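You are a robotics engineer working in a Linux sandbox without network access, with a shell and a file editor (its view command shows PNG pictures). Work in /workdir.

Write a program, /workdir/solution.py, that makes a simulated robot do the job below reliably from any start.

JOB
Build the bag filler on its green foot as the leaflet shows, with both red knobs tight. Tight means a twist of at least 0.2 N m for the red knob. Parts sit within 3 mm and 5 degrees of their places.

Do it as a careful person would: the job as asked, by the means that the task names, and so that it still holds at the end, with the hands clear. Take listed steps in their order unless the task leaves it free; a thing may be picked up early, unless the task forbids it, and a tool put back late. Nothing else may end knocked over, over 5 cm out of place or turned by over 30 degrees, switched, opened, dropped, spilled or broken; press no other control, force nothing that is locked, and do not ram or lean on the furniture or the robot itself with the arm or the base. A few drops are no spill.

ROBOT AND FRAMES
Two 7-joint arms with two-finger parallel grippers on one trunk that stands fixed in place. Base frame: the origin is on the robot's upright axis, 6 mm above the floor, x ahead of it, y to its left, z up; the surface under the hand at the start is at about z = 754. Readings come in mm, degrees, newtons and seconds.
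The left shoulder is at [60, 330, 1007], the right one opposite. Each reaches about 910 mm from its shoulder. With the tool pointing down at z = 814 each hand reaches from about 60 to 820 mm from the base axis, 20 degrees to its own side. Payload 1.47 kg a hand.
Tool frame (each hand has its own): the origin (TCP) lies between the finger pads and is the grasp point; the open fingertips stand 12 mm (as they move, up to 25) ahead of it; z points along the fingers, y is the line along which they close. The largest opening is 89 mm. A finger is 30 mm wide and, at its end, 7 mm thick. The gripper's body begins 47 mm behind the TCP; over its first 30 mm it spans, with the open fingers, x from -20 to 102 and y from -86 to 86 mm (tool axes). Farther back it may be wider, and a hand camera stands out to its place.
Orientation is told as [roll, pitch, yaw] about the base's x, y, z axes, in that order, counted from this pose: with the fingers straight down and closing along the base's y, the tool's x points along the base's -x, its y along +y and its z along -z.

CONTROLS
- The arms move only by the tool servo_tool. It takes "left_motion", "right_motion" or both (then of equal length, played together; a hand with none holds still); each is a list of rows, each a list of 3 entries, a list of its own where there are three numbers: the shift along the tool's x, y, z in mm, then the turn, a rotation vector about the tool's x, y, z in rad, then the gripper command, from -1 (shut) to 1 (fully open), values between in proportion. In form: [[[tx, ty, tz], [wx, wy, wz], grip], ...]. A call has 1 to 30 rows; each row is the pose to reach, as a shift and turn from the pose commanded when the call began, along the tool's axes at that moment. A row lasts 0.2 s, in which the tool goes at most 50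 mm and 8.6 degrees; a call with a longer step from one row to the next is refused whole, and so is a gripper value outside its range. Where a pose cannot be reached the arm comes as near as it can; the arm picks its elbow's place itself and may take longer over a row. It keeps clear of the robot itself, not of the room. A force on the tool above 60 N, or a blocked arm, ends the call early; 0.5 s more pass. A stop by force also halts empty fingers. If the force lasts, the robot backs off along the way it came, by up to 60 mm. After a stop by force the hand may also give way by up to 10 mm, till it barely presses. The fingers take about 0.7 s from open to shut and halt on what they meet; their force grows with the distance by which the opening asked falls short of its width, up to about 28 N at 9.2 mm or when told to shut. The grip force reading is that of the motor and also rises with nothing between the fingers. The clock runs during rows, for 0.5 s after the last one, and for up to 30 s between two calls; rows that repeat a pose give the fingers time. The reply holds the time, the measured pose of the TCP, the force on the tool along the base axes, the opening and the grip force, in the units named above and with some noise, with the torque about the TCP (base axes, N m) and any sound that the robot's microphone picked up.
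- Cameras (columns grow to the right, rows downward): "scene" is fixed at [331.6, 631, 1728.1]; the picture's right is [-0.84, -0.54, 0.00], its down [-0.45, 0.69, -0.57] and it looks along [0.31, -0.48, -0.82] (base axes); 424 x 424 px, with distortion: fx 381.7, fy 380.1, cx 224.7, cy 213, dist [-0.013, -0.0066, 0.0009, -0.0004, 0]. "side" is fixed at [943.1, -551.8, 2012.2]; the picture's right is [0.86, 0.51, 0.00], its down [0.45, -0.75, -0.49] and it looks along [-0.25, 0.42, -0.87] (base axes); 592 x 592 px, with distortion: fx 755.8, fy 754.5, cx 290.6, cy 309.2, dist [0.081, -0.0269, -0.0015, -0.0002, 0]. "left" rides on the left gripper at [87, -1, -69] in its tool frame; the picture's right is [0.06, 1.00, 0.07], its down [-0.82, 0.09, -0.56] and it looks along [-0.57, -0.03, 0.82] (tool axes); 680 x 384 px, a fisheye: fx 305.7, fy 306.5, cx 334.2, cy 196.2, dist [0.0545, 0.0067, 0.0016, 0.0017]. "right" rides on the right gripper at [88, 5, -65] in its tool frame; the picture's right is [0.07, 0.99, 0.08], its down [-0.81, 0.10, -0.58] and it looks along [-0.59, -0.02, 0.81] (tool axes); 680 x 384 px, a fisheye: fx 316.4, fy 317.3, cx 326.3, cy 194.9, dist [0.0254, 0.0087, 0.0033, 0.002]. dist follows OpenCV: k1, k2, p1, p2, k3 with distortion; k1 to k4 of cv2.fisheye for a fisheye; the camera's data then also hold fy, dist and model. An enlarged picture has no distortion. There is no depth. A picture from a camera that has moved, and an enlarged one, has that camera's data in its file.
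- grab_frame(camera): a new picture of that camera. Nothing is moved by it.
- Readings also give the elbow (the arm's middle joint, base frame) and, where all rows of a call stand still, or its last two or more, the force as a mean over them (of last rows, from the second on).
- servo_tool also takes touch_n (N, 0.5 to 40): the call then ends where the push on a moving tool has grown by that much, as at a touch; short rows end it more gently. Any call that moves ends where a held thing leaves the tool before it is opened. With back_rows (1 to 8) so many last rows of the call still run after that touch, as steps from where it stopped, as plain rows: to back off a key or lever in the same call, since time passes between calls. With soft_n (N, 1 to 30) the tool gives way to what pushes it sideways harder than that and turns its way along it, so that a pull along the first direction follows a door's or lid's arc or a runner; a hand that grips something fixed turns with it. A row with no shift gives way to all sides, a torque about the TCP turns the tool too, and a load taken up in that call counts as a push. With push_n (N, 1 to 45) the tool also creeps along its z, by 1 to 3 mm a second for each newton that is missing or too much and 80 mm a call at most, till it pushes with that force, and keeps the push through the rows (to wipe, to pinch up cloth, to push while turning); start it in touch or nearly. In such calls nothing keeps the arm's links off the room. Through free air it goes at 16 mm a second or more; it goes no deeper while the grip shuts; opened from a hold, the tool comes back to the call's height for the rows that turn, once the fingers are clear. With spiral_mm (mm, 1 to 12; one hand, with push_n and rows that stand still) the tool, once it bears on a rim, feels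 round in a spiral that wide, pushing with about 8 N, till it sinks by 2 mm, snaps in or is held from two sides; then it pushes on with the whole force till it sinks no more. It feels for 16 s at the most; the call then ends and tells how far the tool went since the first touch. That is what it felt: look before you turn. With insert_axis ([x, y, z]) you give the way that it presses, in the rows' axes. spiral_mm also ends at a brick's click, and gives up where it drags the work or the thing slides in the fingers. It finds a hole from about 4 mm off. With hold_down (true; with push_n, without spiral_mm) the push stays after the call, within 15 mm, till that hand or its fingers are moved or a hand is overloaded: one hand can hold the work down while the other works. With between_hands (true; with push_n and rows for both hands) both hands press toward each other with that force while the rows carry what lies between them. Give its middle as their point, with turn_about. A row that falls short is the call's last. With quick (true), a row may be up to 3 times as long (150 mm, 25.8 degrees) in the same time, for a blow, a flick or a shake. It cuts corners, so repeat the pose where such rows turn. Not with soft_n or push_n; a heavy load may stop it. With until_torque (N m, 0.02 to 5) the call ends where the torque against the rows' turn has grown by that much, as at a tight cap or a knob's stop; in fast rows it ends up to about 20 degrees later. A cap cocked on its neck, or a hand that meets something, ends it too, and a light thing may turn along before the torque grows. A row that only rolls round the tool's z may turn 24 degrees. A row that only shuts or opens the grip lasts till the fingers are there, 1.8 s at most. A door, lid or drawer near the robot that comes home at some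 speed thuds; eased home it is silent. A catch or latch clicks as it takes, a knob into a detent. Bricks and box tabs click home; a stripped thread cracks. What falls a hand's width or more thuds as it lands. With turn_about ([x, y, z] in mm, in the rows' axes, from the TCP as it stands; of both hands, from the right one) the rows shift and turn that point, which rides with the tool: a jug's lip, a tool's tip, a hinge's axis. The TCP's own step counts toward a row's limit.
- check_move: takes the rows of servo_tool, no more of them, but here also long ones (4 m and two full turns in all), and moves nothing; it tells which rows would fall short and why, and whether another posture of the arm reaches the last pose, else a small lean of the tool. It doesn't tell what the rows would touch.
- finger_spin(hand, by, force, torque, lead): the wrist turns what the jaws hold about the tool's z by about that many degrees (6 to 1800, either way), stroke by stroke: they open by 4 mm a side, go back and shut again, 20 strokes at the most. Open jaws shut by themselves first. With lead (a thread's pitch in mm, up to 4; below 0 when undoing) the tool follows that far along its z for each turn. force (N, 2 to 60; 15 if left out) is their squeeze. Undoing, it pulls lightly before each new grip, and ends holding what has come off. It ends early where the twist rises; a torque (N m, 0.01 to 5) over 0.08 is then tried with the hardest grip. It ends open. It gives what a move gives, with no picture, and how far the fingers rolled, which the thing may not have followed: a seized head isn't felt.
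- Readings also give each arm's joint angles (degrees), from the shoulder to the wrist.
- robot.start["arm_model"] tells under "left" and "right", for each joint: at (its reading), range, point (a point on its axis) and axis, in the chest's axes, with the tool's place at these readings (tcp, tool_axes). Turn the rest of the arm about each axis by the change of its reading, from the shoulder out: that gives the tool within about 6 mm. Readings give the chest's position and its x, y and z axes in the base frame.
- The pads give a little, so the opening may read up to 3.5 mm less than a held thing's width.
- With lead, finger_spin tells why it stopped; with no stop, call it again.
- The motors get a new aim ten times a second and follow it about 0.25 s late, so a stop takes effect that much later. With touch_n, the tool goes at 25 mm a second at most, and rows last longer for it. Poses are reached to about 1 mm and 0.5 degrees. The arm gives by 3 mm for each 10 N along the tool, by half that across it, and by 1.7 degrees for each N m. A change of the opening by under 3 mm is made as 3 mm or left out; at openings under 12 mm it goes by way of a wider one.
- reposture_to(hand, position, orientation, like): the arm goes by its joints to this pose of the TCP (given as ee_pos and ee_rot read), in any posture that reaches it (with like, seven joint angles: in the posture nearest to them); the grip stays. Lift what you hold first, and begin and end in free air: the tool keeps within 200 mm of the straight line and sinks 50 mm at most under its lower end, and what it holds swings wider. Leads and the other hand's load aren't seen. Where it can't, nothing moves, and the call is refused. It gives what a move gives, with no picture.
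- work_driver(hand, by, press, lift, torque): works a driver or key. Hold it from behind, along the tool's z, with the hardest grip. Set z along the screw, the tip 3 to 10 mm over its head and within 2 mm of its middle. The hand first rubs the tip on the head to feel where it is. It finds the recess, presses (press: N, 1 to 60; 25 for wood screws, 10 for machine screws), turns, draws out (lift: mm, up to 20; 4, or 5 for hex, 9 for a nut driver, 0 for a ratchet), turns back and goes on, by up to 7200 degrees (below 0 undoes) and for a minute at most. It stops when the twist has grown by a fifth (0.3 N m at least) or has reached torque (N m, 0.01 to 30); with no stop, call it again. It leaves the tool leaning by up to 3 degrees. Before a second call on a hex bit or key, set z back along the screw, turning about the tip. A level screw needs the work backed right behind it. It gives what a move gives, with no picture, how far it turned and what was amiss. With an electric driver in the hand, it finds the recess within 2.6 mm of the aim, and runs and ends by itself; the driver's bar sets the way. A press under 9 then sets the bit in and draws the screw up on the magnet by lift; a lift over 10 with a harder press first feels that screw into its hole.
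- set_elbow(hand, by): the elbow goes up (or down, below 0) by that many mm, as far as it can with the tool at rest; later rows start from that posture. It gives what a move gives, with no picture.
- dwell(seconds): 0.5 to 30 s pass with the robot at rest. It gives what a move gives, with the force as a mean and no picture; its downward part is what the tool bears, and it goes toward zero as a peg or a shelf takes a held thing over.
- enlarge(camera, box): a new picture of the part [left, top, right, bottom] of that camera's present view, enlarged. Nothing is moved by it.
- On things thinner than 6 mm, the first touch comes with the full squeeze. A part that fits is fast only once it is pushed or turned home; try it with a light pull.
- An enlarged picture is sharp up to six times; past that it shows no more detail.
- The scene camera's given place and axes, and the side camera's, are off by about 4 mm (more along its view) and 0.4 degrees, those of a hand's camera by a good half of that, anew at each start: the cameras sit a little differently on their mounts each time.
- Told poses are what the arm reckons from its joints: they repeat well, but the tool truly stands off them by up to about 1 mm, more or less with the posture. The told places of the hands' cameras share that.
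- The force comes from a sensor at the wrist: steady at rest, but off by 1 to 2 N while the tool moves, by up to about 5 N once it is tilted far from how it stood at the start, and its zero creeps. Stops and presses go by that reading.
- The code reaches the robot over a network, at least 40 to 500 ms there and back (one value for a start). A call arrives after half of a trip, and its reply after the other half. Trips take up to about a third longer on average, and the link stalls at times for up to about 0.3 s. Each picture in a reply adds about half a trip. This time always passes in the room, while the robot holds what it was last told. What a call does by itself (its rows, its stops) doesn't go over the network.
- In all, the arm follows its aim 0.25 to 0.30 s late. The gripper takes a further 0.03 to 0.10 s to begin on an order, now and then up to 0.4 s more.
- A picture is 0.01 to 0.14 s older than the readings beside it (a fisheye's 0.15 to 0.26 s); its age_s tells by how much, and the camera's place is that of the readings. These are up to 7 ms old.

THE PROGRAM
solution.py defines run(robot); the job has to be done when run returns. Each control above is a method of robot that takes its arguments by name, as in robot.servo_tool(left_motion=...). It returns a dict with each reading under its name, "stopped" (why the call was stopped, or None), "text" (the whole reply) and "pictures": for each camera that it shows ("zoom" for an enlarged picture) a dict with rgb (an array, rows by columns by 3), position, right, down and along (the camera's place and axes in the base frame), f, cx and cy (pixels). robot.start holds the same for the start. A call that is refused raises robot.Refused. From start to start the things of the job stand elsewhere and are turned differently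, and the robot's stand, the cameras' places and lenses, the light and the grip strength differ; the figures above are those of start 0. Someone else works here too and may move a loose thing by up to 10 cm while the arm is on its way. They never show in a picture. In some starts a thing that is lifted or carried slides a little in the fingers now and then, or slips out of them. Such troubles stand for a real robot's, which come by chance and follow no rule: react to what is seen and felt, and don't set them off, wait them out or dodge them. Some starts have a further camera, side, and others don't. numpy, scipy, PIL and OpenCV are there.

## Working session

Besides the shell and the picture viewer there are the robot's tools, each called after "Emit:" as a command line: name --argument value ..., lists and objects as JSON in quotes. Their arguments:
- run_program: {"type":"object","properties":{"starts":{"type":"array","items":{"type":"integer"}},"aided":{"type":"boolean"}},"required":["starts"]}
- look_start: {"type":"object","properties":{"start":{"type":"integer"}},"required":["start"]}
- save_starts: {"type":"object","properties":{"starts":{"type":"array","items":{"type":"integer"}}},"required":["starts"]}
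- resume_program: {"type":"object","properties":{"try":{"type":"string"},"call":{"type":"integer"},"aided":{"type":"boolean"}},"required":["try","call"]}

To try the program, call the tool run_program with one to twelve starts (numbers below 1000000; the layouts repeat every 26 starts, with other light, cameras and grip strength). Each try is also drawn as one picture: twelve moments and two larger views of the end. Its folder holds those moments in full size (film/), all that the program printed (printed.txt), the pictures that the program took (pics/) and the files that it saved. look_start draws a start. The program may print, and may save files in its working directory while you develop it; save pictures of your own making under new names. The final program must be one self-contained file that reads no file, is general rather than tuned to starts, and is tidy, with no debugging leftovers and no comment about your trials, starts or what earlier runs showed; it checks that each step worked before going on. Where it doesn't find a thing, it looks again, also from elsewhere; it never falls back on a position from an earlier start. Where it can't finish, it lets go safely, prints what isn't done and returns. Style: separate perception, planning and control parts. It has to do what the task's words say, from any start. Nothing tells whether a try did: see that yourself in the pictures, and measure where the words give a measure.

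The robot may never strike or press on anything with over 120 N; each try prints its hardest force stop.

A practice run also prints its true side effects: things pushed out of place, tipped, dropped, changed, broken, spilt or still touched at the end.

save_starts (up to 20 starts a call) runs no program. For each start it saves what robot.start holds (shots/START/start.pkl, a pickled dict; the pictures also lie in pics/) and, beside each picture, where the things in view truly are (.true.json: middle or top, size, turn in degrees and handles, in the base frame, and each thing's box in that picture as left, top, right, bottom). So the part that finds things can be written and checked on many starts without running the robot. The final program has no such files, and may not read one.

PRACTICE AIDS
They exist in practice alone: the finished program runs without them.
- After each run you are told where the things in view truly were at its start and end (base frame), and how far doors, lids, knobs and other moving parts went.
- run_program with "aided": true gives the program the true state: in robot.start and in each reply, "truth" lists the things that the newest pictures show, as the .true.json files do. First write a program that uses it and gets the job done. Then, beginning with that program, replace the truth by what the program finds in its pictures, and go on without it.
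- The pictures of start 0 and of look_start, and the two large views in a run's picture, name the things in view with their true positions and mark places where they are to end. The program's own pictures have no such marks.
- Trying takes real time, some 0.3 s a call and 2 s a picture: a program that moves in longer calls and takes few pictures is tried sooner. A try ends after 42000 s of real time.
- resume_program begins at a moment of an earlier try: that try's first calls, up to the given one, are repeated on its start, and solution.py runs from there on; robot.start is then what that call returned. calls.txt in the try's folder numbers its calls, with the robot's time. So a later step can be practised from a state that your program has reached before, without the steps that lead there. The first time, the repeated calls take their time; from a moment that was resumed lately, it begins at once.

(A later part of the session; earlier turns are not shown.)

```bash
cd /workdir && cat src/d_scene.py src/e_planning.py
```

```text
# =============================================================================================
# Perception: what is where
# =============================================================================================

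WORK_AREA = (340, -600, 980, 600)
TILES = [(x, y, x + 160, y + 200) for x in range(340, 980, 160) for y in range(-600, 600, 200)]
INVENTORY = {FOOT: 1, HOPPER: 1, PLATE: 1, BLOCK: 1, KNOB: 2, LEG: 2, BOARD: 1, CUP: 1}
SURE, LIKELY, POSSIBLE = 0.62, 0.5, 0.33

# The leaflet's steps: the part, its place on the foot, and how deep it goes in to get there.
Step = namedtuple("Step", "name shape place depth")
PLATE_SEAT = SLAB_TOP + LEG_BODY
PLATE_TOP = PLATE_SEAT + PLATE_THICKNESS
FREE_THREAD = SLAB_TOP + LEG_LENGTH - PLATE_TOP
STEPS = [Step("first leg", LEG, (SOCKET_X, 0, SLAB_TOP), SOCKET_TOP - SLAB_TOP),
         Step("second leg", LEG, (-SOCKET_X, 0, SLAB_TOP), SOCKET_TOP - SLAB_TOP),
         Step("cup", CUP, (0, 0, SLAB_TOP), RING_TOP - SLAB_TOP),
         Step("bridge plate", PLATE, (0, 0, PLATE_SEAT), LEG_LENGTH - LEG_BODY),
         Step("first knob", KNOB, (SOCKET_X, 0, PLATE_TOP), FREE_THREAD),
         Step("second knob", KNOB, (-SOCKET_X, 0, PLATE_TOP), FREE_THREAD),
         Step("hopper", HOPPER, (0, 0, PLATE_TOP - SPOUT_LENGTH), SPOUT_LENGTH)]


def best_of(rated):
    return max(rated, key=lambda entry: entry[0])


class Thing:
    """A shape at a pose; tight tells of a knob that its twist has been felt."""

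    def __init__(self, shape, where):
        self.shape, self.pose, self.tight = shape, where, False

    @property
    def centre(self):
        return carry(self.pose, self.shape.centre)

    @property
    def skin(self):
        return carry(self.pose, self.shape.skin)

    def distance(self, points):
        return self.shape.distance(carry(inv(self.pose), points))


class Scene:
    """The table and the things on it, as last seen."""

    def __init__(self):
        self.table, self.edge = 760.0, None
        self.things, self.mistaken, self.bare_spots = [], [], []

    def all(self, shape):
        return [thing for thing in self.things if thing.shape is shape]

    @property
    def foot(self):
        return self.all(FOOT)[0]

    def others(self, *left_out):
        return [thing for thing in self.things if thing not in left_out]

    def screens(self, *left_out):
        return [(thing.shape.solids, thing.pose) for thing in self.others(*left_out)]

    def part_at(self, step):
        """The part that sits at a step's place, if any. A knob may still be high on its stud."""
        for foot, thing in itertools.product(self.all(FOOT), self.all(step.shape)):
            offset = inv(foot.pose @ pose(step.place)) @ thing.pose
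            *aside, height = carry(offset, step.shape.centre) - step.shape.centre
            allowed = FREE_THREAD + 2 if step.shape is KNOB else 2.5
            if norm(aside) < 4.5 and -3 < height < allowed and angle_between(UP, offset[:3, 2]) < 5:
                return thing
        return None

    def built(self):
        """The foot and the parts that are in their places."""
        return self.all(FOOT) + [thing for thing in map(self.part_at, STEPS) if thing]

    def loose(self, shape):
        return [thing for thing in self.others(*self.built()) if thing.shape is shape]

    def open_steps(self):
        parts = map(self.part_at, STEPS)
        return [step for step, part in zip(STEPS, parts) if not part or (step.shape is KNOB and not part.tight)]

    def target(self, step):
        """Where a step's part has to go, by the parts that it goes onto."""
        nominal = self.foot.pose @ pose(step.place)
        if step.shape in (LEG, CUP):
            return nominal
        if step.shape is HOPPER:
            return pose(carry(self.all(PLATE)[0].pose, UP * (PLATE_THICKNESS - SPOUT_LENGTH)), nominal[:3, :3])
        tips = [carry(self.part_at(leg).pose, UP * LEG_LENGTH) for leg in STEPS[:2]]
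        if step.shape is PLATE:
            return shift(*np.mean(tips, 0)[:2], nominal[2, 3]) @ turn("z", heading(tips[0] - tips[1]))
        return shift(*tips[0 if step.place[0] > 0 else 1][:2], nominal[2, 3])

    def forget(self, thing):
        """Drops a thing that a close look did not show where it was thought to be."""
        self.things.remove(thing)
        self.mistaken.append(thing)

    def _fitted(self, thing, views, where, spread, freedom, favour=0.0):
        """The (rating, pose) that a fit of a thing reaches from a pose; what sinks into the table rates 0."""
        shape, screens = thing.shape, self.screens(thing)
        where = fit(shape, where, views, spread, freedom, screens)
        sunk = carry(where, shape.skin)[:, 2].min() < self.table - 6
        return 0.0 if sunk else rating(shape, where, views, screens) + favour, where

    def refit(self, thing, views, spread=4.0, freedom=(6, 6, 6, 5, 5, 10), twins=()):
        """Moves a thing to where the views show it, if they do; returns its rating."""
        fitted = functools.partial(self._fitted, thing, views)
        found = [fitted(thing.pose @ twin, spread, freedom) for twin in (np.eye(4), *twins)]
        score, where = best_of(found + [fitted(thing.pose, 0.6, freedom)])
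        if angle_between(UP, where[:3, 2]) < 8:
            level = fitted(levelled(thing.shape, where), 1.0, (2, 2, 2, 0.01, 0.01, 5), 0.03)
            score, where = best_of([(score, where), level])
        if score >= LIKELY:
            thing.pose = where
        return score

    def refit_mounted(self, step, views):
        """Measures the part at a step's place, which stays there unless it clearly shows otherwise.

        Tells whether the views leave room for it to be about there.
        """
        thing = self.part_at(step)
        if support(thing.shape, thing.pose, views, self.screens(thing))[1] < 0.5:
            return True
        fitted = functools.partial(self._fitted, thing, views)
        seated = pose(carry(self.foot.pose, step.place), levelled(thing.shape, thing.pose)[:3, :3])
        spins = [np.eye(4), *KNOB.twins] if thing.shape is KNOB else [np.eye(4)]
        found = [fitted(seated @ spin, 1.2, (0.7, 0.7, 0.3, 0.3, 0.3, 8), 0.15) for spin in spins]
        found += [fitted(thing.pose @ spin, 2.5, (2, 2, 2, 2, 2, 8)) for spin in spins]
        score, thing.pose = best_of(found)
        if self.loose(PLATE):
            self._find_mouth(thing, views)
        return score >= LIKELY

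    def pin_down(self, thing, views):
        """Measures a thing in close views, also if it lies otherwise than thought; tells whether it shows."""
        shape, screens = thing.shape, self.screens(thing)
        score = self.refit(thing, views, twins=shape.twins)
        area = (*(thing.centre[:2] - 30), *(thing.centre[:2] + 30))
        for rest in shape.rests:
            if score < SURE + 0.05:
                other, where = best_of([(0.0, None)] + search(shape, rest, views, self.table, area, screens))
                if other > max(score, POSSIBLE):
                    thing.pose = where
                    score = self.refit(thing, views, twins=shape.twins)
        self._find_mouth(thing, views)
        return score >= LIKELY

    def _find_mouth(self, thing, views):
        if thing.shape is CUP and mouth_evidence(thing.pose, views, self.screens(thing)) < -1:
            thing.pose = thing.pose @ CUP_ENDS[1]

    def refit_held(self, thing, view, tool, grasp):
        """Finds how a held thing sits between the pads, where it may have slid or swung; returns its rating."""
        shape, screens, pads = thing.shape, self.screens(thing), tool @ shift(0, 0, 12)
        rocking = 8 if grasp.width < 10 else 0.5

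        def fitted(where, spread, freedom, favour=0.0):
            where = adjust([(shape, where)], [view], pads, freedom, spread, screens)[0] @ where
            return support(shape, where, [view], screens)[0] + favour, where

        found = [fitted(thing.pose, 0.7, (0.4, 0.3, 0.4, rocking, 0.6, rocking), 0.1)]
        slides = [(0, 0), (4, 0), (10, 0), (18, 0), (0, 8), (0, -8), (0, 20), (0, -20), (8, 12), (8, -12)]
        for fall, swing in slides[:2] if found[0][0] > 0.85 else slides:
            where = raised(pads @ turn("y", swing) @ inv(pads) @ thing.pose, -fall)
            found.append(fitted(where, 3.0, (3, 0.4, 3, rocking, 5, rocking)))
        score, where = best_of(found)
        if score >= POSSIBLE:
            thing.pose = where
        return score

    def refit_foot(self, views):
        """Moves the foot, with what is on it, to where one hand's views show it.

        Returns the correction that they suggest for the camera's place, or None if they don't show the foot.
        """
        foot, built, screens = self.foot, self.built(), self.screens(self.foot)
        found = []
        for spread in (1.5, 4.0):
            motion, correction = adjust([(FOOT, foot.pose)], views, pose(foot.centre), (4, 4, 0.5, 0.01, 0.01, 4),
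                                        spread, screens, sway=0.2)
            score = rating(FOOT, motion @ foot.pose, [view.moved(correction) for view in views], screens)
            found.append((score, motion, correction))
        score, motion, correction = best_of(found)
        if score < LIKELY:
            return None
        for thing in built:
            thing.pose = motion @ thing.pose
        self.table = foot.pose[2, 3]
        return correction

    def refit_built(self, view):
        """Moves all that is built a little, as one piece, to where a view shows it; returns the support."""
        built = self.built()
        bodies, screens = [(thing.shape, thing.pose) for thing in built], self.screens(*built)
        motion = adjust(bodies, [view], pose(self.foot.centre), (0.8, 0.8, 0.1, 0.01, 0.01, 0.15), 1.2, screens)[0]
        for thing in built:
            thing.pose = motion @ thing.pose
        matches = Trace(view, [(thing.shape, thing.pose) for thing in built], screens).matches()
        return (matches.sum() + 10 * SURE) / (len(matches) + 10)

    def survey(self, views, enlarged):
        """Finds all things, first near where they were, then anywhere on the table.

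        views are wide ones; enlarged(area) gives sharp views of an area, which the pale parts need.
        """
        mounted = [(thing, inv(self.foot.pose) @ thing.pose) for thing in self.built()[1:]]
        yaw = heading(self.foot.pose[:3, 0]) if mounted else 0.0
        known = self.all(FOOT)
        self._seek(FOOT, known, views, enlarged)
        self.things += [] if self.all(FOOT) else known
        if not self.all(FOOT):
            return
        self.foot.pose = pose(self.foot.pose[:3, 3]) @ turn("z", yaw + wrapped(heading(self.foot.pose[:3, 0]) - yaw, 180))
        for thing, place in mounted:
            thing.pose = self.foot.pose @ place
        if self.edge is None:
            self.table, self.edge = self.foot.pose[2, 3], front_edge(views, self.foot.pose[:3, 3])
        for shape in list(INVENTORY)[1:]:
            self._seek(shape, self.loose(shape), views, enlarged)
        self._add_fittings(views)
        self._find_bare_spots(views)

    def missing(self):
        return [shape for shape, number in INVENTORY.items() if len(self.all(shape)) < number]

    def _seek(self, shape, known, views, enlarged):
        hints = known + [thing for thing in self.mistaken if thing.shape is shape]
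        hints += self.all(BLOCK if shape is LEG else BOARD) or self.all(FOOT)
        self.things = self.others(*known)
        screens, found, pale = self.screens(), [], shape.colour is PALE
        seeds = [(thing.pose, thing) for thing in known]
        seeds += [(block.pose @ pose(hole), block) for block in self.all(BLOCK) for hole in BLOCK_HOLES if shape is LEG]
        for where, mark in seeds:
            near = views + (enlarged((*(mark.centre[:2] - 25), *(mark.centre[:2] + 25))) if pale else [])
            where = fit(shape, where, near, 2.0, (3, 3, 3, 1, 1, 3), screens)
            found.append((rating(shape, where, near, screens) + 0.1, where))

        def remoteness(look):
            middle = np.add(look[1][:2], look[1][2:]) / 2
            return 110 * shape.rests.index(look[0]) + min([norm(middle - hint.centre[:2]) for hint in hints] or [0])

        areas = TILES if pale else [WORK_AREA]
        for rest, area in sorted(itertools.product(shape.rests, areas), key=remoteness):
            self._accept(shape, found, SURE if remoteness((rest, area)) < 300 or len(areas) == 1 else LIKELY)
            if shape not in self.missing():
                return
            sources, witnesses = (enlarged(area), views) if pale else (views, [])
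            found += search(shape, rest, sources, self.table, area, screens, witnesses)
        self._accept(shape, found, POSSIBLE)

    def _accept(self, shape, found, least):
        """Takes the best rated poses that stand on something and lie within nothing else."""
        doubted = [thing.pose for thing in self.mistaken if thing.shape is shape]
        found = [(score - 0.12 * sum(alike(shape, where, other, 10, 15) for other in doubted), where)
                 for score, where in found]
        depth = -shape.distance(shape.centre)
        for score, where in sorted(found, key=lambda entry: -entry[0]):
            thing = Thing(shape, where)
            apart = all(other.distance(thing.centre) > 0.7 * depth for other in self.things)
            if (score >= least and len(self.all(shape)) < INVENTORY[shape] and apart
                    and -12 < thing.skin[:, 2].min() - self.table < 45):
                self.things.append(thing)

    def _add_fittings(self, views):
        """The board is square: its fittings are turned the way that the views and the parts suggest."""
        known = self.all(FITTINGS)
        self.things = self.others(*known)

        def evidence(where):
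            signs = [norm(carry(where, (0, -70, 23)) - plate.centre) < 50 for plate in self.all(PLATE)]
            signs += [norm(carry(where, (-48, 45, 71)) - hopper.centre) < 8 for hopper in self.all(HOPPER)]
            signs += [gap(where, thing.pose)[1] < 45 for thing in known]
            return rating(FITTINGS, where, views, self.screens()) + 0.3 * sum(signs)

        for holder in self.all(BLOCK) + self.all(BOARD):
            self.refit(holder, views, twins=holder.shape.twins)
        for board in self.all(BOARD):
            turns = [board.pose @ turn("z", yaw) for yaw in range(0, 360, 90)]
            self.things.append(Thing(FITTINGS, max(turns, key=evidence)))

    def _find_bare_spots(self, views):
        """Places well within the table round which some view shows nothing but its white top."""
        around = np.vstack([circle(radius, 0, step=12)[:, :3] for radius in (15, 35, 55, 75)])

        def bare(view, points):
            pixels = view.project(points)
            light = view.lookup(view.hsv[..., 2], pixels)
            plain = view.lookup(view.mask(PALE), pixels) & (abs(light - np.median(light)) < 0.25 * np.median(light))
< truncated lines 296-439 >
..., 0, 4.5), 0, 0), (22, beyond(14, 22, 6), 0, 1.5), (45, beyond(14, 45, 2.5), 0, 3),
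                  (70, beyond(14, 70, 8), 0, 2.5), (90, beyond(14, 90, 11), 0, 2), (115, (-8, 0, 18), 15, 4),
                  (130, (-5, 0, 18), 15, 4), (180, (0, 0, 17.5), 0, 2)]),
    HOPPER: grasps(HOPPER, 4, (26, 14),
                   [(0, (0, 43, 83), 0, 0)]
                   + [(lean, (15 - 0.3 * lean, 43, 81), -15, 1.5 + lean / 40) for lean in (20, 35, 50)])
    + grasps(HOPPER, 33, (30, 20),
             [(70, beyond(12, 70, 9), 0, 2.5)] + [(lean, beyond(16, lean, 9), 0, 2) for lean in (90, 110, 128)]),
}
TOW_GRASP = grasps(FOOT, 32, (20,), [(0, (SOCKET_X, 0, SLAB_TOP + 4), 0, 0)])[0]
LYING_TILTS = {LEG: (0, 90), CUP: (0, 90), PLATE: (0,), KNOB: (0, 54), HOPPER: (0, 70)}


def equivalents(shape, where):
    """The poses in which a shape is just as it is at this one."""
    if not shape.period and abs(where[2, 2]) < 0.95:
        where = where @ turn("z", heading(where[2, :2]))
    return [where @ turn("z", spin) for spin in range(0, 360, shape.period or 15)]


def paced(stances, step, angle):
    """Stances along a way through the given ones, a row apart, starting and ending gently."""
    moves = np.diff(stances, axis=0)
    lengths = norm(moves[:, :3], axis=1)
    turns = norm(moves[:, 3:5], axis=1) + abs(moves[:, 5]) + norm(moves[:, :2], axis=1) / 6
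    marks = np.r_[0, np.cumsum(np.maximum(lengths / step, turns / angle) + 1e-6)]
    rows = np.arange(int(marks[-1]) + 3)
    speeds = np.minimum(np.minimum(rows + 1, rows[::-1] + 1) / 3, 1)
    times = np.cumsum(speeds) / speeds.sum() * marks[-1]
    return np.stack([np.interp(times, marks, column) for column in np.transpose(stances)], 1)


class Planner:
    """Chooses poses and ways from what the scene holds. It moves nothing."""

    def __init__(self, scene):
        self.scene, self.failed = scene, []

    def room(self, *left_out):
        return Room(self.scene.table, self.scene.others(*left_out))

    def setbacks(self, tool):
        """A cost for each time that something went wrong at about this pose."""
        return 1.5 * sum(distance < 25 and angle < 25 for distance, angle in (gap(tool, other) for other in self.failed))

    def handling(self, side, shape, where, grasp, room, preference=lambda tool: 0.0):
        """The best (cost, tool pose) for taking or leaving a shape at a pose with a grasp."""
        options = []
        for same in equivalents(shape, where):
            tool = same @ grasp.tool
            cost = strain(side, tool)
            if cost < np.inf:
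                cost = max(cost, strain(side, backed(tool, grasp.approach)), strain(side, raised(tool, LIFT)))
                options.append((cost + self.setbacks(tool) + preference(tool), tool))
        best, hull = None, hand_hull(grasp.width, grasp.opening)
        for cost, tool in sorted(options, key=lambda option: option[0]):
            if cost >= (best[0] if best else np.inf):
                break
            poses = [tool, backed(tool, grasp.approach / 2), backed(tool, grasp.approach), raised(tool, LIFT / 2)]
            best = cheapest([best, (cost + 3 * room.crowding(hull, poses, 14, 1.2), tool)])
        return best

    def direct(self, shape, where, target, room, sides):
        """The best way to bring a shape from a pose to its target in one grasp."""
        best = None
        for grasp, side in itertools.product(sorted(GRASPS[shape], key=lambda grasp: grasp.cost), sides):
            if (best and grasp.cost >= best.cost) or (shape is KNOB and grasp.tool[2, 2] > -0.99):
                continue
            pick = self.handling(side, shape, where, grasp, room)
            place = pick and self.handling(side, shape, target, grasp, room)
            if place:
                best = cheapest([best, Transfer(grasp.cost + pick[0] + place[0], side, grasp, pick[1], None)])
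        return best

    def stopovers(self, thing):
        """Poses (cost, pose) in which a thing could lie on a bare part of the table, handy for both arms."""
        room, reach = self.room(thing), thing.shape.radius + 110
        post = balls(np.array([[0.0, 0.0, 0.0]]), 0)

        def unhandiness(spot):
            free = min(room.gaps(post, pose(spot + UP * z), reach)[:-1].min() for z in (10, 80))
            far = max(norm((spot - shoulder)[:2]) for shoulder in SHOULDERS.values())
            brink = max(0, 170 - carry(inv(self.scene.edge), spot)[0])
            return 4 * (reach - free) + max(0, far - 620) + 2 * brink + 0.15 * norm(spot - thing.centre)

        spots = []
        for spot in sorted(self.scene.bare_spots, key=unhandiness)[:40]:
            if len(spots) < 2 and all(norm(spot - other) > 120 for other in spots):
                spots.append(spot)
        for spot, tilt in itertools.product(spots, LYING_TILTS[thing.shape]):
            for yaw in range(0, 360 if tilt else thing.shape.period or 1, 45):
                where = thing.shape.resting(*spot, (tilt, 0), yaw)
                lowest = carry(where, thing.shape.skin)[:, 2].min()
                yield unhandiness(spot) / 100, raised(where, self.scene.table - lowest)

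    def transfer(self, thing, target, sides=tuple(SHOULDERS)):
        """How to move a part: to its target, else to a stopover on the way; with no target, just aside."""
        shape, room = thing.shape, self.room(thing)
        best = None if target is None else self.direct(shape, thing.pose, target, room, sides)
        if best:
            return best
        picks = [(side, grasp, self.handling(side, shape, thing.pose, grasp, room))
                 for side in sides for grasp in GRASPS[shape]]
        for cost, where in self.stopovers(thing):
            first = cheapest(Transfer(cost + grasp.cost + pick[0] + lay[0], side, grasp, pick[1], where)
                             for side, grasp, pick in picks if pick
                             for lay in [self.handling(side, shape, raised(where, 2), grasp, room)] if lay)
            if first and target is not None and (not best or first.cost < best.cost):
                second = self.direct(shape, where, target, room, SHOULDERS)
                first = second and first._replace(cost=first.cost + second.cost)
            best = cheapest([best, first])
        return best

    def next_transfer(self, step):
        """The part to move next for a step, which may be one that is in the way, and how (None if unknown)."""
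        target, parts = self.scene.target(step), self.scene.loose(step.shape)
        plans = [(self.transfer(part, target), part) for part in parts]
        if not any(plan for plan, _ in plans):
            others = [other for shape in GRASPS if shape is not step.shape for other in self.scene.loose(shape)]
            plans = [(self.transfer(other, None), other) for part, other in itertools.product(parts, others)
                     if not self.takeable(part) and self.takeable(part, other)]
        best = cheapest((plan.cost, part, plan) for plan, part in plans if plan)
        return best[1:] if best else (parts[0], None)

    def takeable(self, thing, *left_out):
        room = self.room(thing, *left_out)
        return any(self.handling(side, thing.shape, thing.pose, grasp, room)
                   for side in SHOULDERS for grasp in GRASPS[thing.shape])

    def placing(self, hand, target, roll=None):
        """The (cost, tool pose) at which a hand's load, as it sits in the fingers, is at a target."""
        roll = hand.stance[5] if roll is None else roll
        return self.handling(hand.side, hand.load.shape, target, hand.grasp._replace(tool=inv(hand.hold)),
                             self.room(hand.load), lambda tool: abs(stance_of(hand.side, tool)[5] - roll) / 90)

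    def lifting(self, hand):
        """Where to lift a load just taken: straight up, or aslant from under what hangs over it."""
        load = balls(carry(hand.hold, hand.load.shape.skin), 0)
        room = self.room(hand.load)
        if room.gaps(load, hand.tool, 10).min() < -4:
            return raised(hand.tool, LIFT)
        hull, options = np.vstack([load, hand_hull(hand.grasp.width)]), []
        for slant, way in [(0, 0), *itertools.product((0.4, 0.9), range(0, 360, 45))]:
            end = pose(LIFT * (UP + slant * turn("z", way)[:3, 0])) @ hand.tool
            poses = [between(hand.tool, end, share) for share in (0.2, 0.4, 0.6, 0.8, 1)]
            options.append((0.3 * slant + room.crowding(hull, poses, 8, -np.inf) + (slack(hand.side, end) < 5) * 9, end))
        return cheapest(options)[1]

    def way(self, hand, goal):
        """Tool poses, a row apart, that lead a hand over all things to a goal; None if there is no way."""
        side, room, hull = hand.side, self.room(hand.load), hand_hull(round(hand.opening))
        if hand.load:
            hull = np.vstack([hull, balls(carry(hand.hold, hand.load.shape.skin), 0)])
        start, end = hand.stance, stance_of(side, goal)

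        def above(stance, level, inward):
            """The stance raised to a level and drawn toward the shoulder, at least till it is in reach."""
            toward = np.r_[unit((SHOULDERS[side] - stance[:3])[:2]), 0, 0, 0, 0]
            stance = np.r_[stance[:2], max(level, stance[2]), stance[3:]] + inward * toward
            return next((stance + more * toward for more in range(0, 200, 5)
                         if slack(side, tool_at(side, stance + more * toward)) > 10), stance)

        least = min(4.0, *[room.gaps(hull, where, 10).min() - 1 for where in (hand.tool, goal)])
        levels = np.arange(min(start[2], end[2]) + 30, 1170, 45)
        ways = [[start, end]] + [[start, above(start, level, inward), above(end, level, 0), end]
                                 for inward in (0, 60) for level in levels]
        best = None
        for stances in ways:
            cost = norm(np.diff(stances, axis=0)[:, :3], axis=1).sum() / 400
            if best and cost >= best[0]:
                continue
            poses = [tool_at(side, stance) for stance in paced(stances, 18, 9)]
            if min(slack(side, where) for where in poses) > min(3, slack(side, hand.tool) - 1):
                cost += sum(room.crowding(hull, [where], 45, least) for where in poses)
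                best = cheapest([best, (cost, stances)])
        return best and [tool_at(side, stance) for stance in paced(best[1], 28 if hand.load else 44, 7.5)]

    def viewpoint(self, hand, things, earlier):
        """A tool pose from which the hand's camera sees the things well, and otherwise than earlier views."""
        points = np.vstack([thing.skin for thing in things])
        middle = (points.min(0) + points.max(0)) / 2
        distance = 0.8 * norm(points - middle, axis=1).max() + 75
        outward = unit((middle - SHOULDERS[hand.side]) * (1, 1, 0))
        cup = things[0].pose if things[0].shape is CUP else None
        bearings = [outward] + ([cup[:3, 2], -cup[:3, 2]] if cup is not None and abs(cup[2, 2]) < 0.5 else [])
        room, hull, options = self.room(), hand_hull(round(hand.opening)), []
        for bearing, lean, roll, farther in itertools.product(bearings, (0, 15, 30, 45), range(40, 321, 35), (0, 50)):
            swing = lean * np.cross(bearing, UP)
            position = middle + (distance + farther) * rotation_of(np.radians(swing))[:, 2]
            tool = tool_at(hand.side, np.r_[position, swing[:2], roll])
            eye = (tool @ hand.mount)[:3, 3]
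            parallax = min([angle_between(eye - middle, view.eye - middle) for view in earlier] + [40])
            cost = strain(hand.side, tool) + self.setbacks(tool) + farther / 100 + abs(roll - hand.stance[5]) / 400
            if cup is not None:
                cost += 15 * max(0, 0.55 - max(mouth_slant(cup @ end, eye) for end in CUP_ENDS))
            options.append((cost + 4 * (1 - parallax / 40) + (not earlier) * max(0, 1 - abs(roll - 180) / 70), tool))
        best = None
        for cost, tool in sorted(options, key=lambda option: option[0]):
            if cost >= (best[0] if best else np.inf):
                break
            camera = Camera(hand.lens, tool @ hand.mount, tool, gripper_boxes(hand.opening))
            traces = [Trace(camera, [(thing.shape, thing.pose)], self.scene.screens(thing)) for thing in things]
            hidden = 1 - np.mean([len(trace.points) / trace.whole for trace in traces])
            best = cheapest([best, (cost + 5 * hidden + 3 * room.crowding(hull, [tool], 50, 15), tool)])

    def nearer_side(self, point):
        return min(SHOULDERS, key=lambda side: norm(point - SHOULDERS[side]))

    def tow(self):
        """How to draw the bare foot to where the arms reach all its places; None if it is well placed."""
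        foot, room = self.scene.foot, self.room(self.scene.foot)
        sides = {shape: self.nearer_side(self.scene.all(shape)[0].centre) for shape in (KNOB, HOPPER)}
        needs = [(sides[KNOB], (x, 0, 235)) for x in (-SOCKET_X, SOCKET_X)] + [(sides[HOPPER], (0, 0, 240))]
        outline = balls(rectangle(105, 55, 8, step=10)[:, :3], 0)

        def shortfall(where):
            return sum(max(0, 25 - slack(side, pose(carry(where, point)) @ DOWN)) for side, point in needs)

        if shortfall(foot.pose) < 8:
            return None
        least = np.minimum(room.gaps(outline, foot.pose, 60)[:-1] - 1, 14)
        hull, best = hand_hull(TOW_GRASP.width, TOW_GRASP.opening), None
        for end, direction in itertools.product((0, 180), range(-105, 106, 15)):
            track, stops = [foot.pose @ turn("z", end)], []
            stride = 5 * (track[0] @ turn("z", direction))[:3, 0]
            while len(track) < 64:
                hitch = carry(track[-1], (SOCKET_X, 0, 0)) + stride
                axle = carry(track[-1], (SOCKET_X - TRAILING_LENGTH, 0, 0))
                track.append(pose(hitch) @ turn("z", heading(hitch - axle)) @ shift(-SOCKET_X, 0, 0))
                gaps = room.gaps(outline, track[-1], 60)[:-1]
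                if (gaps < least).any() or carry(inv(self.scene.edge) @ track[-1], outline[:, :3])[:, 0].min() < 30:
                    break
                cost = shortfall(track[-1]) / 3 + len(track) / 20 + 2 * ((1 - gaps / 60) ** 2).sum()
                if shortfall(track[-1]) < shortfall(foot.pose) - 6:
                    stops.append((cost, len(track)))
            for side, roll in itertools.product(SHOULDERS, (90, 270, 0, 180)) if stops else ():
                cost, length = cheapest(stops)
                tools = [where @ TOW_GRASP.tool @ turn("z", roll) for where in track[:length]]
                cost += max(strain(side, raised(tool, LIFT)) for tool in tools) + self.setbacks(tools[0])
                cost += 2.0 * (roll in (0, 180))  # held from the sides, only friction draws it
                if cost < (best.cost if best else np.inf):
                    best = cheapest([best, Tow(cost + 3 * room.crowding(hull, tools[::2], 25, 6), side, TOW_GRASP, tools)])
        return best
```

Emit:
run_program --starts '[13,5,16,24,8,4]' --aided true

```text
start 13: the program ran to its end; ended at 872 s after 325 calls; force stops 0; side effects: none; picture: runs/014_start13/film.png
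truly, at the start (base frame, mm): green filler foot middle [557.0, 5.0, 771.0], turned -29.0 degrees; square leg middle [556.0, 259.0, 830.0], turned 77.0 degrees; square leg middle [541.0, 191.0, 830.0], turned 77.0 degrees; white bag cup middle [664.0, -298.0, 810.0], turned 90.0 degrees; green bridge plate middle [473.0, -261.0, 776.0], turned 103.0 degrees; orange hopper middle [587.0, -177.0, 812.0], turned -89.0 degrees; red knob middle [491.0, 253.0, 783.0], turned 12.0 degrees; red knob middle [499.0, 208.0, 783.0], turned -94.0 degrees; leg block middle [524.0, 230.0, 763.0], turned -103.0 degrees; hopper board middle [555.0, -234.0, 776.0], turned -77.0 degrees; bag filler leaflet middle [720.0, 455.0, 886.0], turned -90.0 degrees
truly, at the end (base frame, mm): green filler foot middle [540.0, 15.0, 771.0], turned -29.0 degrees; square leg middle [470.0, 54.0, 836.0], turned 59.0 degrees; square leg middle [610.0, -24.0, 836.0], turned 59.0 degrees; white bag cup middle [540.0, 15.0, 814.0], turned 106.0 degrees; green bridge plate middle [540.0, 15.0, 895.0], turned 151.0 degrees; orange hopper middle [540.0, 14.0, 913.0], turned -76.0 degrees; red knob middle [470.0, 54.0, 910.0], turned 54.0 degrees; red knob middle [610.0, -24.0, 910.0], turned -49.0 degrees; leg block middle [524.0, 230.0, 763.0], turned -103.0 degrees; white counting dish middle [344.0, -630.0, 769.0], turned -141.0 degrees; kitchen scale tare button middle [475.0, -637.0, 772.0], slid to -0.0 (shut 0.0, open 2.0); hopper board middle [555.0, -234.0, 776.0], turned -77.0 degrees; bag filler leaflet middle [720.0, 455.0, 886.0], turned -90.0 degrees; kitchen scale middle [575.0, -616.0, 762.0], turned -110.0 degrees
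truly, parts that move: carton flap turns from 0 (shut) to 80 (open) degrees: -0.1 at the start, -0.1 to -0.1 on the way, -0.1 at the end; kitchen scale tare button slides from 0 (shut) to 2 (open) mm: -0 at the start, -0 to -0 on the way, -0 at the end
Trouble: the foot did not slide freely
The bag filler is built and both knobs are tight.

start 5: the program ran to its end; ended at 800 s after 300 calls; force stops 0; side effects: none; picture: runs/014_start5/film.png
truly, at the start (base frame, mm): green filler foot middle [558.0, -157.0, 769.0], turned -6.0 degrees; square leg middle [534.0, 96.0, 827.0], turned -57.0 degrees; square leg middle [568.0, 35.0, 827.0], turned -55.0 degrees; white bag cup middle [669.0, -434.0, 808.0], turned 2.0 degrees; green bridge plate middle [549.0, -365.0, 771.0], turned 150.0 degrees; orange hopper middle [651.0, -314.0, 810.0], turned 74.0 degrees; red knob middle [486.0, 59.0, 781.0], turned -85.0 degrees; red knob middle [530.0, -11.0, 781.0], turned 27.0 degrees; leg block middle [530.0, 54.0, 760.0], turned -61.0 degrees; hopper board middle [613.0, -368.0, 773.0], turned -82.0 degrees; bag filler leaflet middle [725.0, 324.0, 883.0], turned -90.0 degrees; carton flap middle [795.0, -79.0, 753.0], turned to -0.1 degrees (shut 0.0, open 80.0); kitchen scale tare button middle [515.0, -669.0, 770.0], slid to -0.0 (shut 0.0, open 2.0); steel tab middle [887.0, -21.0, 763.0], turned -48.0 degrees
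truly, at the end (base frame, mm): green filler foot middle [438.0, -124.0, 769.0], turned -15.0 degrees; square leg middle [515.0, -144.0, 833.0], turned -106.0 degrees; square leg middle [361.0, -103.0, 833.0], turned -106.0 degrees; white bag cup middle [438.0, -124.0, 812.0], turned 47.0 degrees; green bridge plate middle [438.0, -124.0, 892.0], turned 165.0 degrees; orange hopper middle [438.0, -124.0, 911.0], turned 96.0 degrees; red knob middle [361.0, -103.0, 908.0], turned 18.0 degrees; red knob middle [515.0, -144.0, 908.0], turned -158.0 degrees; hopper board middle [613.0, -368.0, 773.0], turned -82.0 degrees; amber tab packet middle [533.0, 610.0, 760.0], turned 117.0 degrees; bag filler leaflet middle [725.0, 324.0, 883.0], turned -90.0 degrees; clear tab packet middle [557.0, 645.0, 783.0], turned -72.0 degrees; kitchen scale tare button middle [515.0, -669.0, 770.0], slid to -0.0 (shut 0.0, open 2.0); clear five-packet tub middle [580.0, 634.0, 765.0], turned -63.0 degrees
truly, parts that move: carton flap turns from 0 (shut) to 80 (open) degrees: -0.1 at the start, -0.1 to -0.1 on the way, -0.1 at the end; kitchen scale tare button slides from 0 (shut) to 2 (open) mm: -0 at the start, -0 to -0 on the way, -0 at the end
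The bag filler is built and both knobs are tight.

start 16: the program ran to its end; ended at 912 s after 358 calls; force stops 0; side effects: none; picture: runs/014_start16/film.png
truly, at the start (base frame, mm): green filler foot middle [563.0, -135.0, 774.0], turned 173.0 degrees; square leg middle [596.0, 43.0, 832.0], turned 38.0 degrees; square leg middle [541.0, 0.0, 832.0], turned 33.0 degrees; white bag cup middle [657.0, -449.0, 813.0], turned -73.0 degrees; green bridge plate middle [537.0, -354.0, 778.0], turned 50.0 degrees; orange hopper middle [705.0, -252.0, 786.0], turned -47.0 degrees; red knob middle [546.0, 89.0, 786.0], turned 178.0 degrees; red knob middle [510.0, 32.0, 786.0], turned 161.0 degrees; leg block middle [553.0, 41.0, 765.0], turned -141.0 degrees; hopper board middle [609.0, -397.0, 778.0], turned -115.0 degrees; bag filler leaflet middle [806.0, 275.0, 888.0], turned -98.0 degrees
truly, at the end (base frame, mm): green filler foot middle [446.0, -133.0, 774.0], turned -178.0 degrees; square leg middle [366.0, -136.0, 838.0], turned 0.0 degrees; square leg middle [526.0, -130.0, 838.0], turned 0.0 degrees; white bag cup middle [447.0, -132.0, 817.0], turned -11.0 degrees; green bridge plate middle [447.0, -133.0, 897.0], turned 2.0 degrees; orange hopper middle [447.0, -133.0, 916.0], turned -152.0 degrees; red knob middle [526.0, -130.0, 913.0], turned 21.0 degrees; red knob middle [366.0, -136.0, 913.0], turned -18.0 degrees; hopper board middle [609.0, -397.0, 778.0], turned -115.0 degrees; kitchen scale tare button middle [448.0, -695.0, 774.0], slid to -0.0 (shut 0.0, open 2.0)
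truly, parts that move: carton flap turns from 0 (shut) to 80 (open) degrees: -0.1 at the start, -0.1 to -0.1 on the way, -0.1 at the end; kitchen scale tare button slides from 0 (shut) to 2 (open) mm: -0 at the start, -0 to -0 on the way, -0 at the end; left goods cupboard door turns from 0 (shut) to 100 (open) degrees: 5.9 at the start, 5.9 to 5.9 on the way, 5.9 at the end
The bag filler is built and both knobs are tight.

start 24: the program ran to its end; ended at 1073 s after 366 calls; force stops 0; side effects: none; picture: runs/014_start24/film.png
truly, at the start (base frame, mm): green filler foot middle [661.0, 110.0, 780.0], turned 36.0 degrees; square leg middle [636.0, 327.0, 838.0], turned -171.0 degrees; square leg middle [644.0, 258.0, 838.0], turned 100.0 degrees; white bag cup middle [879.0, -176.0, 811.0], turned 118.0 degrees; green bridge plate middle [668.0, -164.0, 780.0], turned -41.0 degrees; orange hopper middle [845.0, -21.0, 793.0], turned 108.0 degrees; red knob middle [575.0, 328.0, 792.0], turned -71.0 degrees; red knob middle [586.0, 278.0, 792.0], turned -97.0 degrees; leg block middle [615.0, 290.0, 772.0], turned -84.0 degrees; bag filler leaflet middle [727.0, 531.0, 894.0], turned -74.0 degrees; hopper board middle [745.0, -164.0, 785.0], turned -95.0 degrees
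truly, at the end (base frame, mm): green filler foot middle [581.0, 70.0, 780.0], turned 29.0 degrees; square leg middle [511.0, 31.0, 844.0], turned 118.0 degrees; square leg middle [651.0, 109.0, 844.0], turned 118.0 degrees; white bag cup middle [582.0, 70.0, 823.0], turned -108.0 degrees; green bridge plate middle [581.0, 69.0, 904.0], turned 29.0 degrees; orange hopper middle [845.0, -21.0, 793.0], turned 108.0 degrees; red knob middle [511.0, 31.0, 919.0], turned 127.0 degrees; red knob middle [651.0, 109.0, 919.0], turned 130.0 degrees; white counting dish middle [588.0, -532.0, 778.0], turned -61.0 degrees; leg block middle [615.0, 290.0, 772.0], turned -84.0 degrees; bag filler leaflet middle [727.0, 531.0, 894.0], turned -74.0 degrees
truly, parts that move: carton flap turns from 0 (shut) to 80 (open) degrees: -0.1 at the start, -0.1 to -0.1 on the way, -0.1 at the end
Trouble: there is no way to take the hopper
Trouble: there is no way to take the hopper
Trouble: there is no way to take the hopper
Trouble: there is no way to take the hopper
Trouble: there is no way to take the hopper
Not done: hopper

start 8: the program ran to its end; ended at 1056 s after 419 calls; force stops 0; side effects: none; picture: runs/014_start8/film.png
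truly, at the start (base frame, mm): green filler foot middle [720.0, 108.0, 774.0], turned -42.0 degrees; square leg middle [610.0, 326.0, 833.0], turned 111.0 degrees; square leg middle [640.0, 263.0, 833.0], turned -67.0 degrees; white bag cup middle [781.0, -336.0, 782.0], turned -4.0 degrees; green bridge plate middle [639.0, -172.0, 779.0], turned 78.0 degrees; orange hopper middle [739.0, -166.0, 812.0], turned -128.0 degrees; red knob middle [546.0, 320.0, 786.0], turned 167.0 degrees; red knob middle [580.0, 258.0, 786.0], turned 89.0 degrees; leg block middle [602.0, 284.0, 766.0], turned -65.0 degrees; bag filler leaflet middle [769.0, 517.0, 889.0], turned -86.0 degrees
truly, at the end (base frame, mm): green filler foot middle [567.0, 87.0, 774.0], turned 14.0 degrees; square leg middle [490.0, 68.0, 839.0], turned 102.0 degrees; square leg middle [645.0, 106.0, 839.0], turned -78.0 degrees; white bag cup middle [568.0, 88.0, 817.0], turned 107.0 degrees; green bridge plate middle [568.0, 88.0, 898.0], turned 14.0 degrees; orange hopper middle [568.0, 89.0, 916.0], turned -84.0 degrees; red knob middle [490.0, 68.0, 913.0], turned -86.0 degrees; red knob middle [645.0, 106.0, 913.0], turned 166.0 degrees; white counting dish middle [479.0, -554.0, 772.0], turned -98.0 degrees; leg block middle [602.0, 284.0, 766.0], turned -65.0 degrees
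truly, parts that move: carton flap turns from 0 (shut) to 80 (open) degrees: -0.1 at the start, -0.1 to -0.1 on the way, -0.1 at the end; kitchen scale tare button slides from 0 (shut) to 2 (open) mm: -0 at the start, -0 to -0 on the way, -0 at the end; right goods cupboard door turns from 0 (shut) to 100 (open) degrees: 6.7 at the start, 6.7 to 6.7 on the way, 6.7 at the end
Trouble: the foot is not where it was seen
The bag filler is built and both knobs are tight.

start 4: the program ran to its end; ended at 844 s after 293 calls; force stops 0; side effects: none; picture: runs/014_start4/film.png
truly, at the start (base frame, mm): green filler foot middle [713.0, 45.0, 779.0], turned -66.0 degrees; square leg middle [597.0, 251.0, 837.0], turned -67.0 degrees; square leg middle [620.0, 185.0, 837.0], turned 110.0 degrees; white bag cup middle [828.0, -273.0, 818.0], turned -27.0 degrees; green bridge plate middle [662.0, -305.0, 783.0], turned -68.0 degrees; orange hopper middle [750.0, -192.0, 820.0], turned -147.0 degrees; red knob middle [562.0, 220.0, 791.0], turned -56.0 degrees; red knob middle [580.0, 175.0, 791.0], turned -51.0 degrees; leg block middle [585.0, 210.0, 770.0], turned -70.0 degrees; hopper board middle [727.0, -253.0, 783.0], turned -67.0 degrees
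truly, at the end (base frame, mm): green filler foot middle [565.0, -17.0, 779.0], turned 20.0 degrees; square leg middle [640.0, 10.0, 843.0], turned -71.0 degrees; square leg middle [489.0, -45.0, 843.0], turned 109.0 degrees; white bag cup middle [565.0, -18.0, 822.0], turned 7.0 degrees; green bridge plate middle [565.0, -18.0, 902.0], turned 20.0 degrees; orange hopper middle [565.0, -18.0, 921.0], turned -126.0 degrees; red knob middle [489.0, -45.0, 918.0], turned 56.0 degrees; red knob middle [640.0, 10.0, 918.0], turned 131.0 degrees; bag filler leaflet middle [722.0, 482.0, 893.0], turned -78.0 degrees; leg block middle [585.0, 210.0, 770.0], turned -70.0 degrees; white counting dish middle [555.0, -626.0, 776.0], turned -66.0 degrees
truly, parts that move: carton flap turns from 0 (shut) to 80 (open) degrees: -0.1 at the start, -0.1 to -0.1 on the way, -0.1 at the end; kitchen scale tare button slides from 0 (shut) to 2 (open) mm: -0 at the start, -0 to -0 on the way, -0 at the end
The bag filler is built and both knobs are tight.
```

View /workdir/runs/014_start24/film.png

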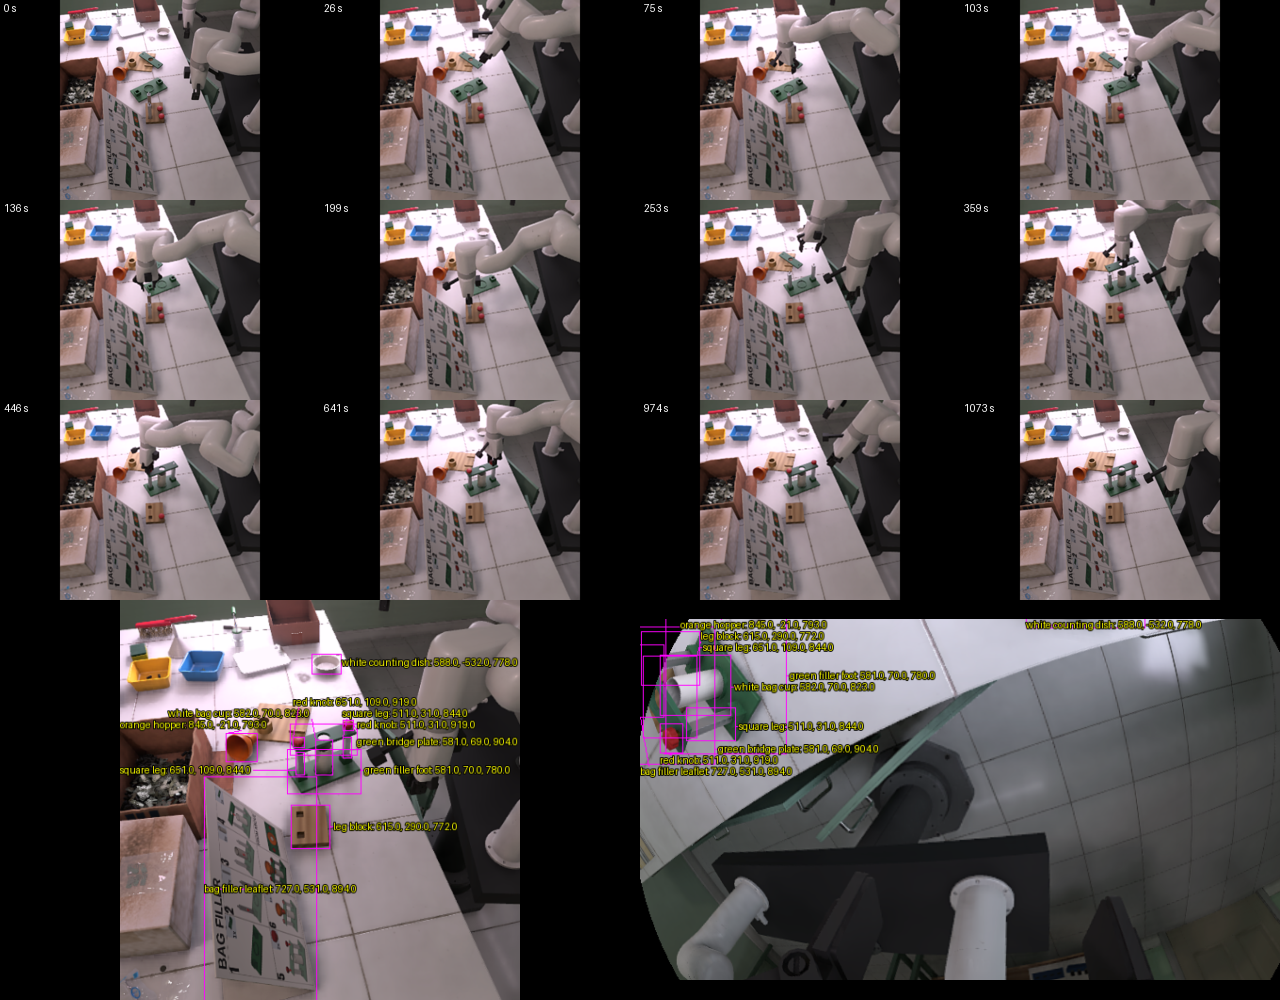

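```bash
cd /workdir && sed -n 1,140p src/e_planning.py; sed -n 290,302p src/d_scene.py
```

```text
# =============================================================================================
# Planning: reach, clearance, grasps and ways
# =============================================================================================

SHOULDERS = {"left": np.array([60.0, 330.0, 1007.0]), "right": np.array([60.0, -330.0, 1007.0])}
WRIST_BACK, WRIST_ASIDE, ARM_LENGTH = 247.0, 76.0, 649.0
CAMERA_BOXES = [Box((62, -28, -120), (130, 28, -54)), Box((30, -15, -165), (110, 15, -95))]
DOWN = turn("y", 180)
LIFT = 55.0

# tool is the tool's pose in the part's frame; it comes in along its z, from approach mm away.
Grasp = namedtuple("Grasp", "tool width opening approach cost")
# stopover is where the part is laid down to be taken anew, or None if it goes to its place.
Transfer = namedtuple("Transfer", "cost side grasp tool stopover")
Tow = namedtuple("Tow", "cost side grasp tools")


def cheapest(options):
    """The option whose first entry, its cost, is least; None if none is possible."""
    return min((option for option in options if option and option[0] < np.inf), key=lambda o: o[0], default=None)


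def wrist_from_shoulder(side, position, pointing):
    return position - WRIST_BACK * pointing - SHOULDERS[side]


def slack(side, tool):
    """How much farther the arm could stretch at a tool pose."""
    wrist = wrist_from_shoulder(side, tool[:3, 3], tool[:3, 2]) @ tool[:3, :3]
    return ARM_LENGTH - np.hypot(wrist[2], norm(wrist[:2]) - WRIST_ASIDE)


def stance_of(side, tool):
    """A tool pose as position, lean (about x and y) and roll; the last joint follows the roll."""
    lean = aligning(-UP, tool[:3, 2])
    roll = heading((inv(lean) @ tool @ DOWN)[:3, 0]) - heading(wrist_from_shoulder(side, tool[:3, 3], tool[:3, 2]))
    return np.r_[tool[:3, 3], np.degrees(vector_of(lean)[:2]), roll % 360]


def tool_at(side, stance):
    lean = pose(stance[:3], rotation_of(np.radians([*stance[3:5], 0])))
    return lean @ turn("z", stance[5] + heading(wrist_from_shoulder(side, lean[:3, 3], -lean[:3, 2]))) @ DOWN


def strain(side, tool):
    """How awkward a tool pose is for the arm: 0 if easy, infinite if out of reach."""
    spare, lean = slack(side, tool), np.degrees(np.arccos(np.clip(-tool[2, 2], -1, 1)))
    if spare < 8 or lean > 61:
        return np.inf
    twist = abs(stance_of(side, tool)[5] - 180) + 0.4 * lean
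    return np.inf if twist > 145 else max(0, 30 - spare) / 15 + (lean / 35) ** 2 + (max(0, twist - 100) / 45) ** 2


def backed(tool, distance):
    return tool @ shift(0, 0, -distance)


def balls(points, radius):
    return np.c_[points, np.full(len(points), radius)]


@functools.lru_cache(maxsize=None)
def hand_hull(*openings):
    """Balls (x, y, z, radius) in the tool frame that cover fingers, gripper, camera and wrist."""
    hull = [balls(box.skin(step), 0) for opening in openings
            for box, step in zip(gripper_boxes(opening), (5, 5, 8, 8))]
    hull += [balls(box.skin(14), 4) for box in gripper_boxes(max(openings))[4:] + CAMERA_BOXES]
    return np.vstack(hull + [balls(circle(WRIST_ASIDE, -WRIST_BACK, step=30)[:, :3], 55)])


class Room:
    """The table and the things on it, as obstacles."""

    def __init__(self, table, things):
        self.table = table
        self.bounds = [(thing, thing.skin.min(0), thing.skin.max(0)) for thing in things]

    def gaps(self, hull, where, horizon):
        """The distances from a hull to the table and to each thing, as far as the horizon."""
        points, radii = carry(where, hull[:, :3]), hull[:, 3]
        lows, highs = points - (radii + horizon)[:, None], points + (radii + horizon)[:, None]
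        lowest, highest = lows.min(0), highs.max(0)
        result = np.full(len(self.bounds) + 1, float(horizon))
        result[-1] = (points[:, 2] - radii).min() - self.table
        for index, (thing, low, high) in enumerate(self.bounds):
            if (highest > low).all() and (lowest < high).all():
                near = ((highs > low) & (lows < high)).all(1)
                result[index] = (thing.distance(points[near]) - radii[near]).min(initial=horizon)
        return np.minimum(result, horizon)

    def crowding(self, hull, poses, horizon, least):
        """A cost that grows as the hull comes near things, infinite if it comes nearer than least."""
        nearest = np.inf
        for where in poses:
            nearest = np.minimum(nearest, self.gaps(hull, where, horizon))
            if nearest.min() < least:
                return np.inf
        return float(((1 - nearest / horizon) ** 2).sum())


def grasps(shape, width, spares, options):
    """Grasps that close along a shape's y, with the camera on either side.

    An option is (lean from the shape's axis, a point of the shape's frame, the tool's x of that
    spot on the fingertips which comes to lie there, cost). spares are extra openings, widest first.
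    """
    result = []
    for (lean, point, along, cost), (rank, spare), roll in itertools.product(options, enumerate(spares), (0, 180)):
        tool = pose(point) @ turn("y", lean) @ DOWN @ shift(-along, 0, -fingertip(width)) @ turn("z", roll)
        body = hand_hull(width)[hand_hull(width)[:, 3] > 0]
        body = body[body[:, 2] < -45]
        skin = carry(inv(tool), shape.skin)
        approach = fingertip(width) - skin[abs(skin[:, 0]) < 20, 2].min() + 25
        if shape.distance(carry(tool, body[:, :3])).min() > 4:
            result.append(Grasp(tool, width, width + spare, approach, cost + rank))
    return result


def beyond(z, lean, depth):
    """The point that fingertips reach which pass a shape's axis at height z by depth."""
    return UP * z - depth * turn("y", lean)[:3, 2]


GRASPS = {
    LEG: grasps(LEG, 18, (26, 12),
                [(lean, beyond(106, lean, 18), 0, lean / 30) for lean in (0, 15, 30, 45)]
                + [(lean, (-6.5, 0, 88), 15, 2) for lean in (45, 58)]
                + [(70, (-6.5, 0, 76), 15, 2), (90, (-6.5, 0, 64), 0, 1), (115, (-6.5, 0, 56), -15, 2)]),
    CUP: grasps(CUP, 52, (26, 10),
                [(lean, beyond(80, lean, 15), 0, lean / 40) for lean in (0, 15, 30, 45, 58)]
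                + [(lean, beyond(50, lean, 14), 0, 1) for lean in (70, 90, 110)]
                + [(lean, beyond(20, lean, 15), 0, 1.5) for lean in (122, 135)]),
    PLATE: grasps(PLATE, 52, (22, 9),
                  [(0, (x, 0, z), 0, abs(x) / 15 + (z > 0)) for x in (0, 14, -14, 28, -28) for z in (-3, 1.7)]
                  + [(lean, (8, 0, z), -15, 3 + (z > 0)) for lean in (15, 30) for z in (-5, 1.7)]),
    KNOB: grasps(KNOB, 31, (20, 9),
                 [(0, (0, 0, 4.5), 0, 0), (22, beyond(14, 22, 6), 0, 1.5), (45, beyond(14, 45, 2.5), 0, 3),
                  (70, beyond(14, 70, 8), 0, 2.5), (90, beyond(14, 90, 11), 0, 2), (115, (-8, 0, 18), 15, 4),
                  (130, (-5, 0, 18), 15, 4), (180, (0, 0, 17.5), 0, 2)]),
    HOPPER: grasps(HOPPER, 4, (26, 14),
        around = np.vstack([circle(radius, 0, step=12)[:, :3] for radius in (15, 35, 55, 75)])

        def bare(view, points):
            pixels = view.project(points)
            light = view.lookup(view.hsv[..., 2], pixels)
            plain = view.lookup(view.mask(PALE), pixels) & (abs(light - np.median(light)) < 0.25 * np.median(light))
            return (plain & view.shows(points)).mean() > 0.93

        spots = np.array(patches(range(380, 700, 30), range(-450, 451, 30), (self.table,)))
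        self.bare_spots = [spot for spot in spots if carry(inv(self.edge), spot)[0] > 90
                           and any(bare(view, spot + around) for view in views)]
```

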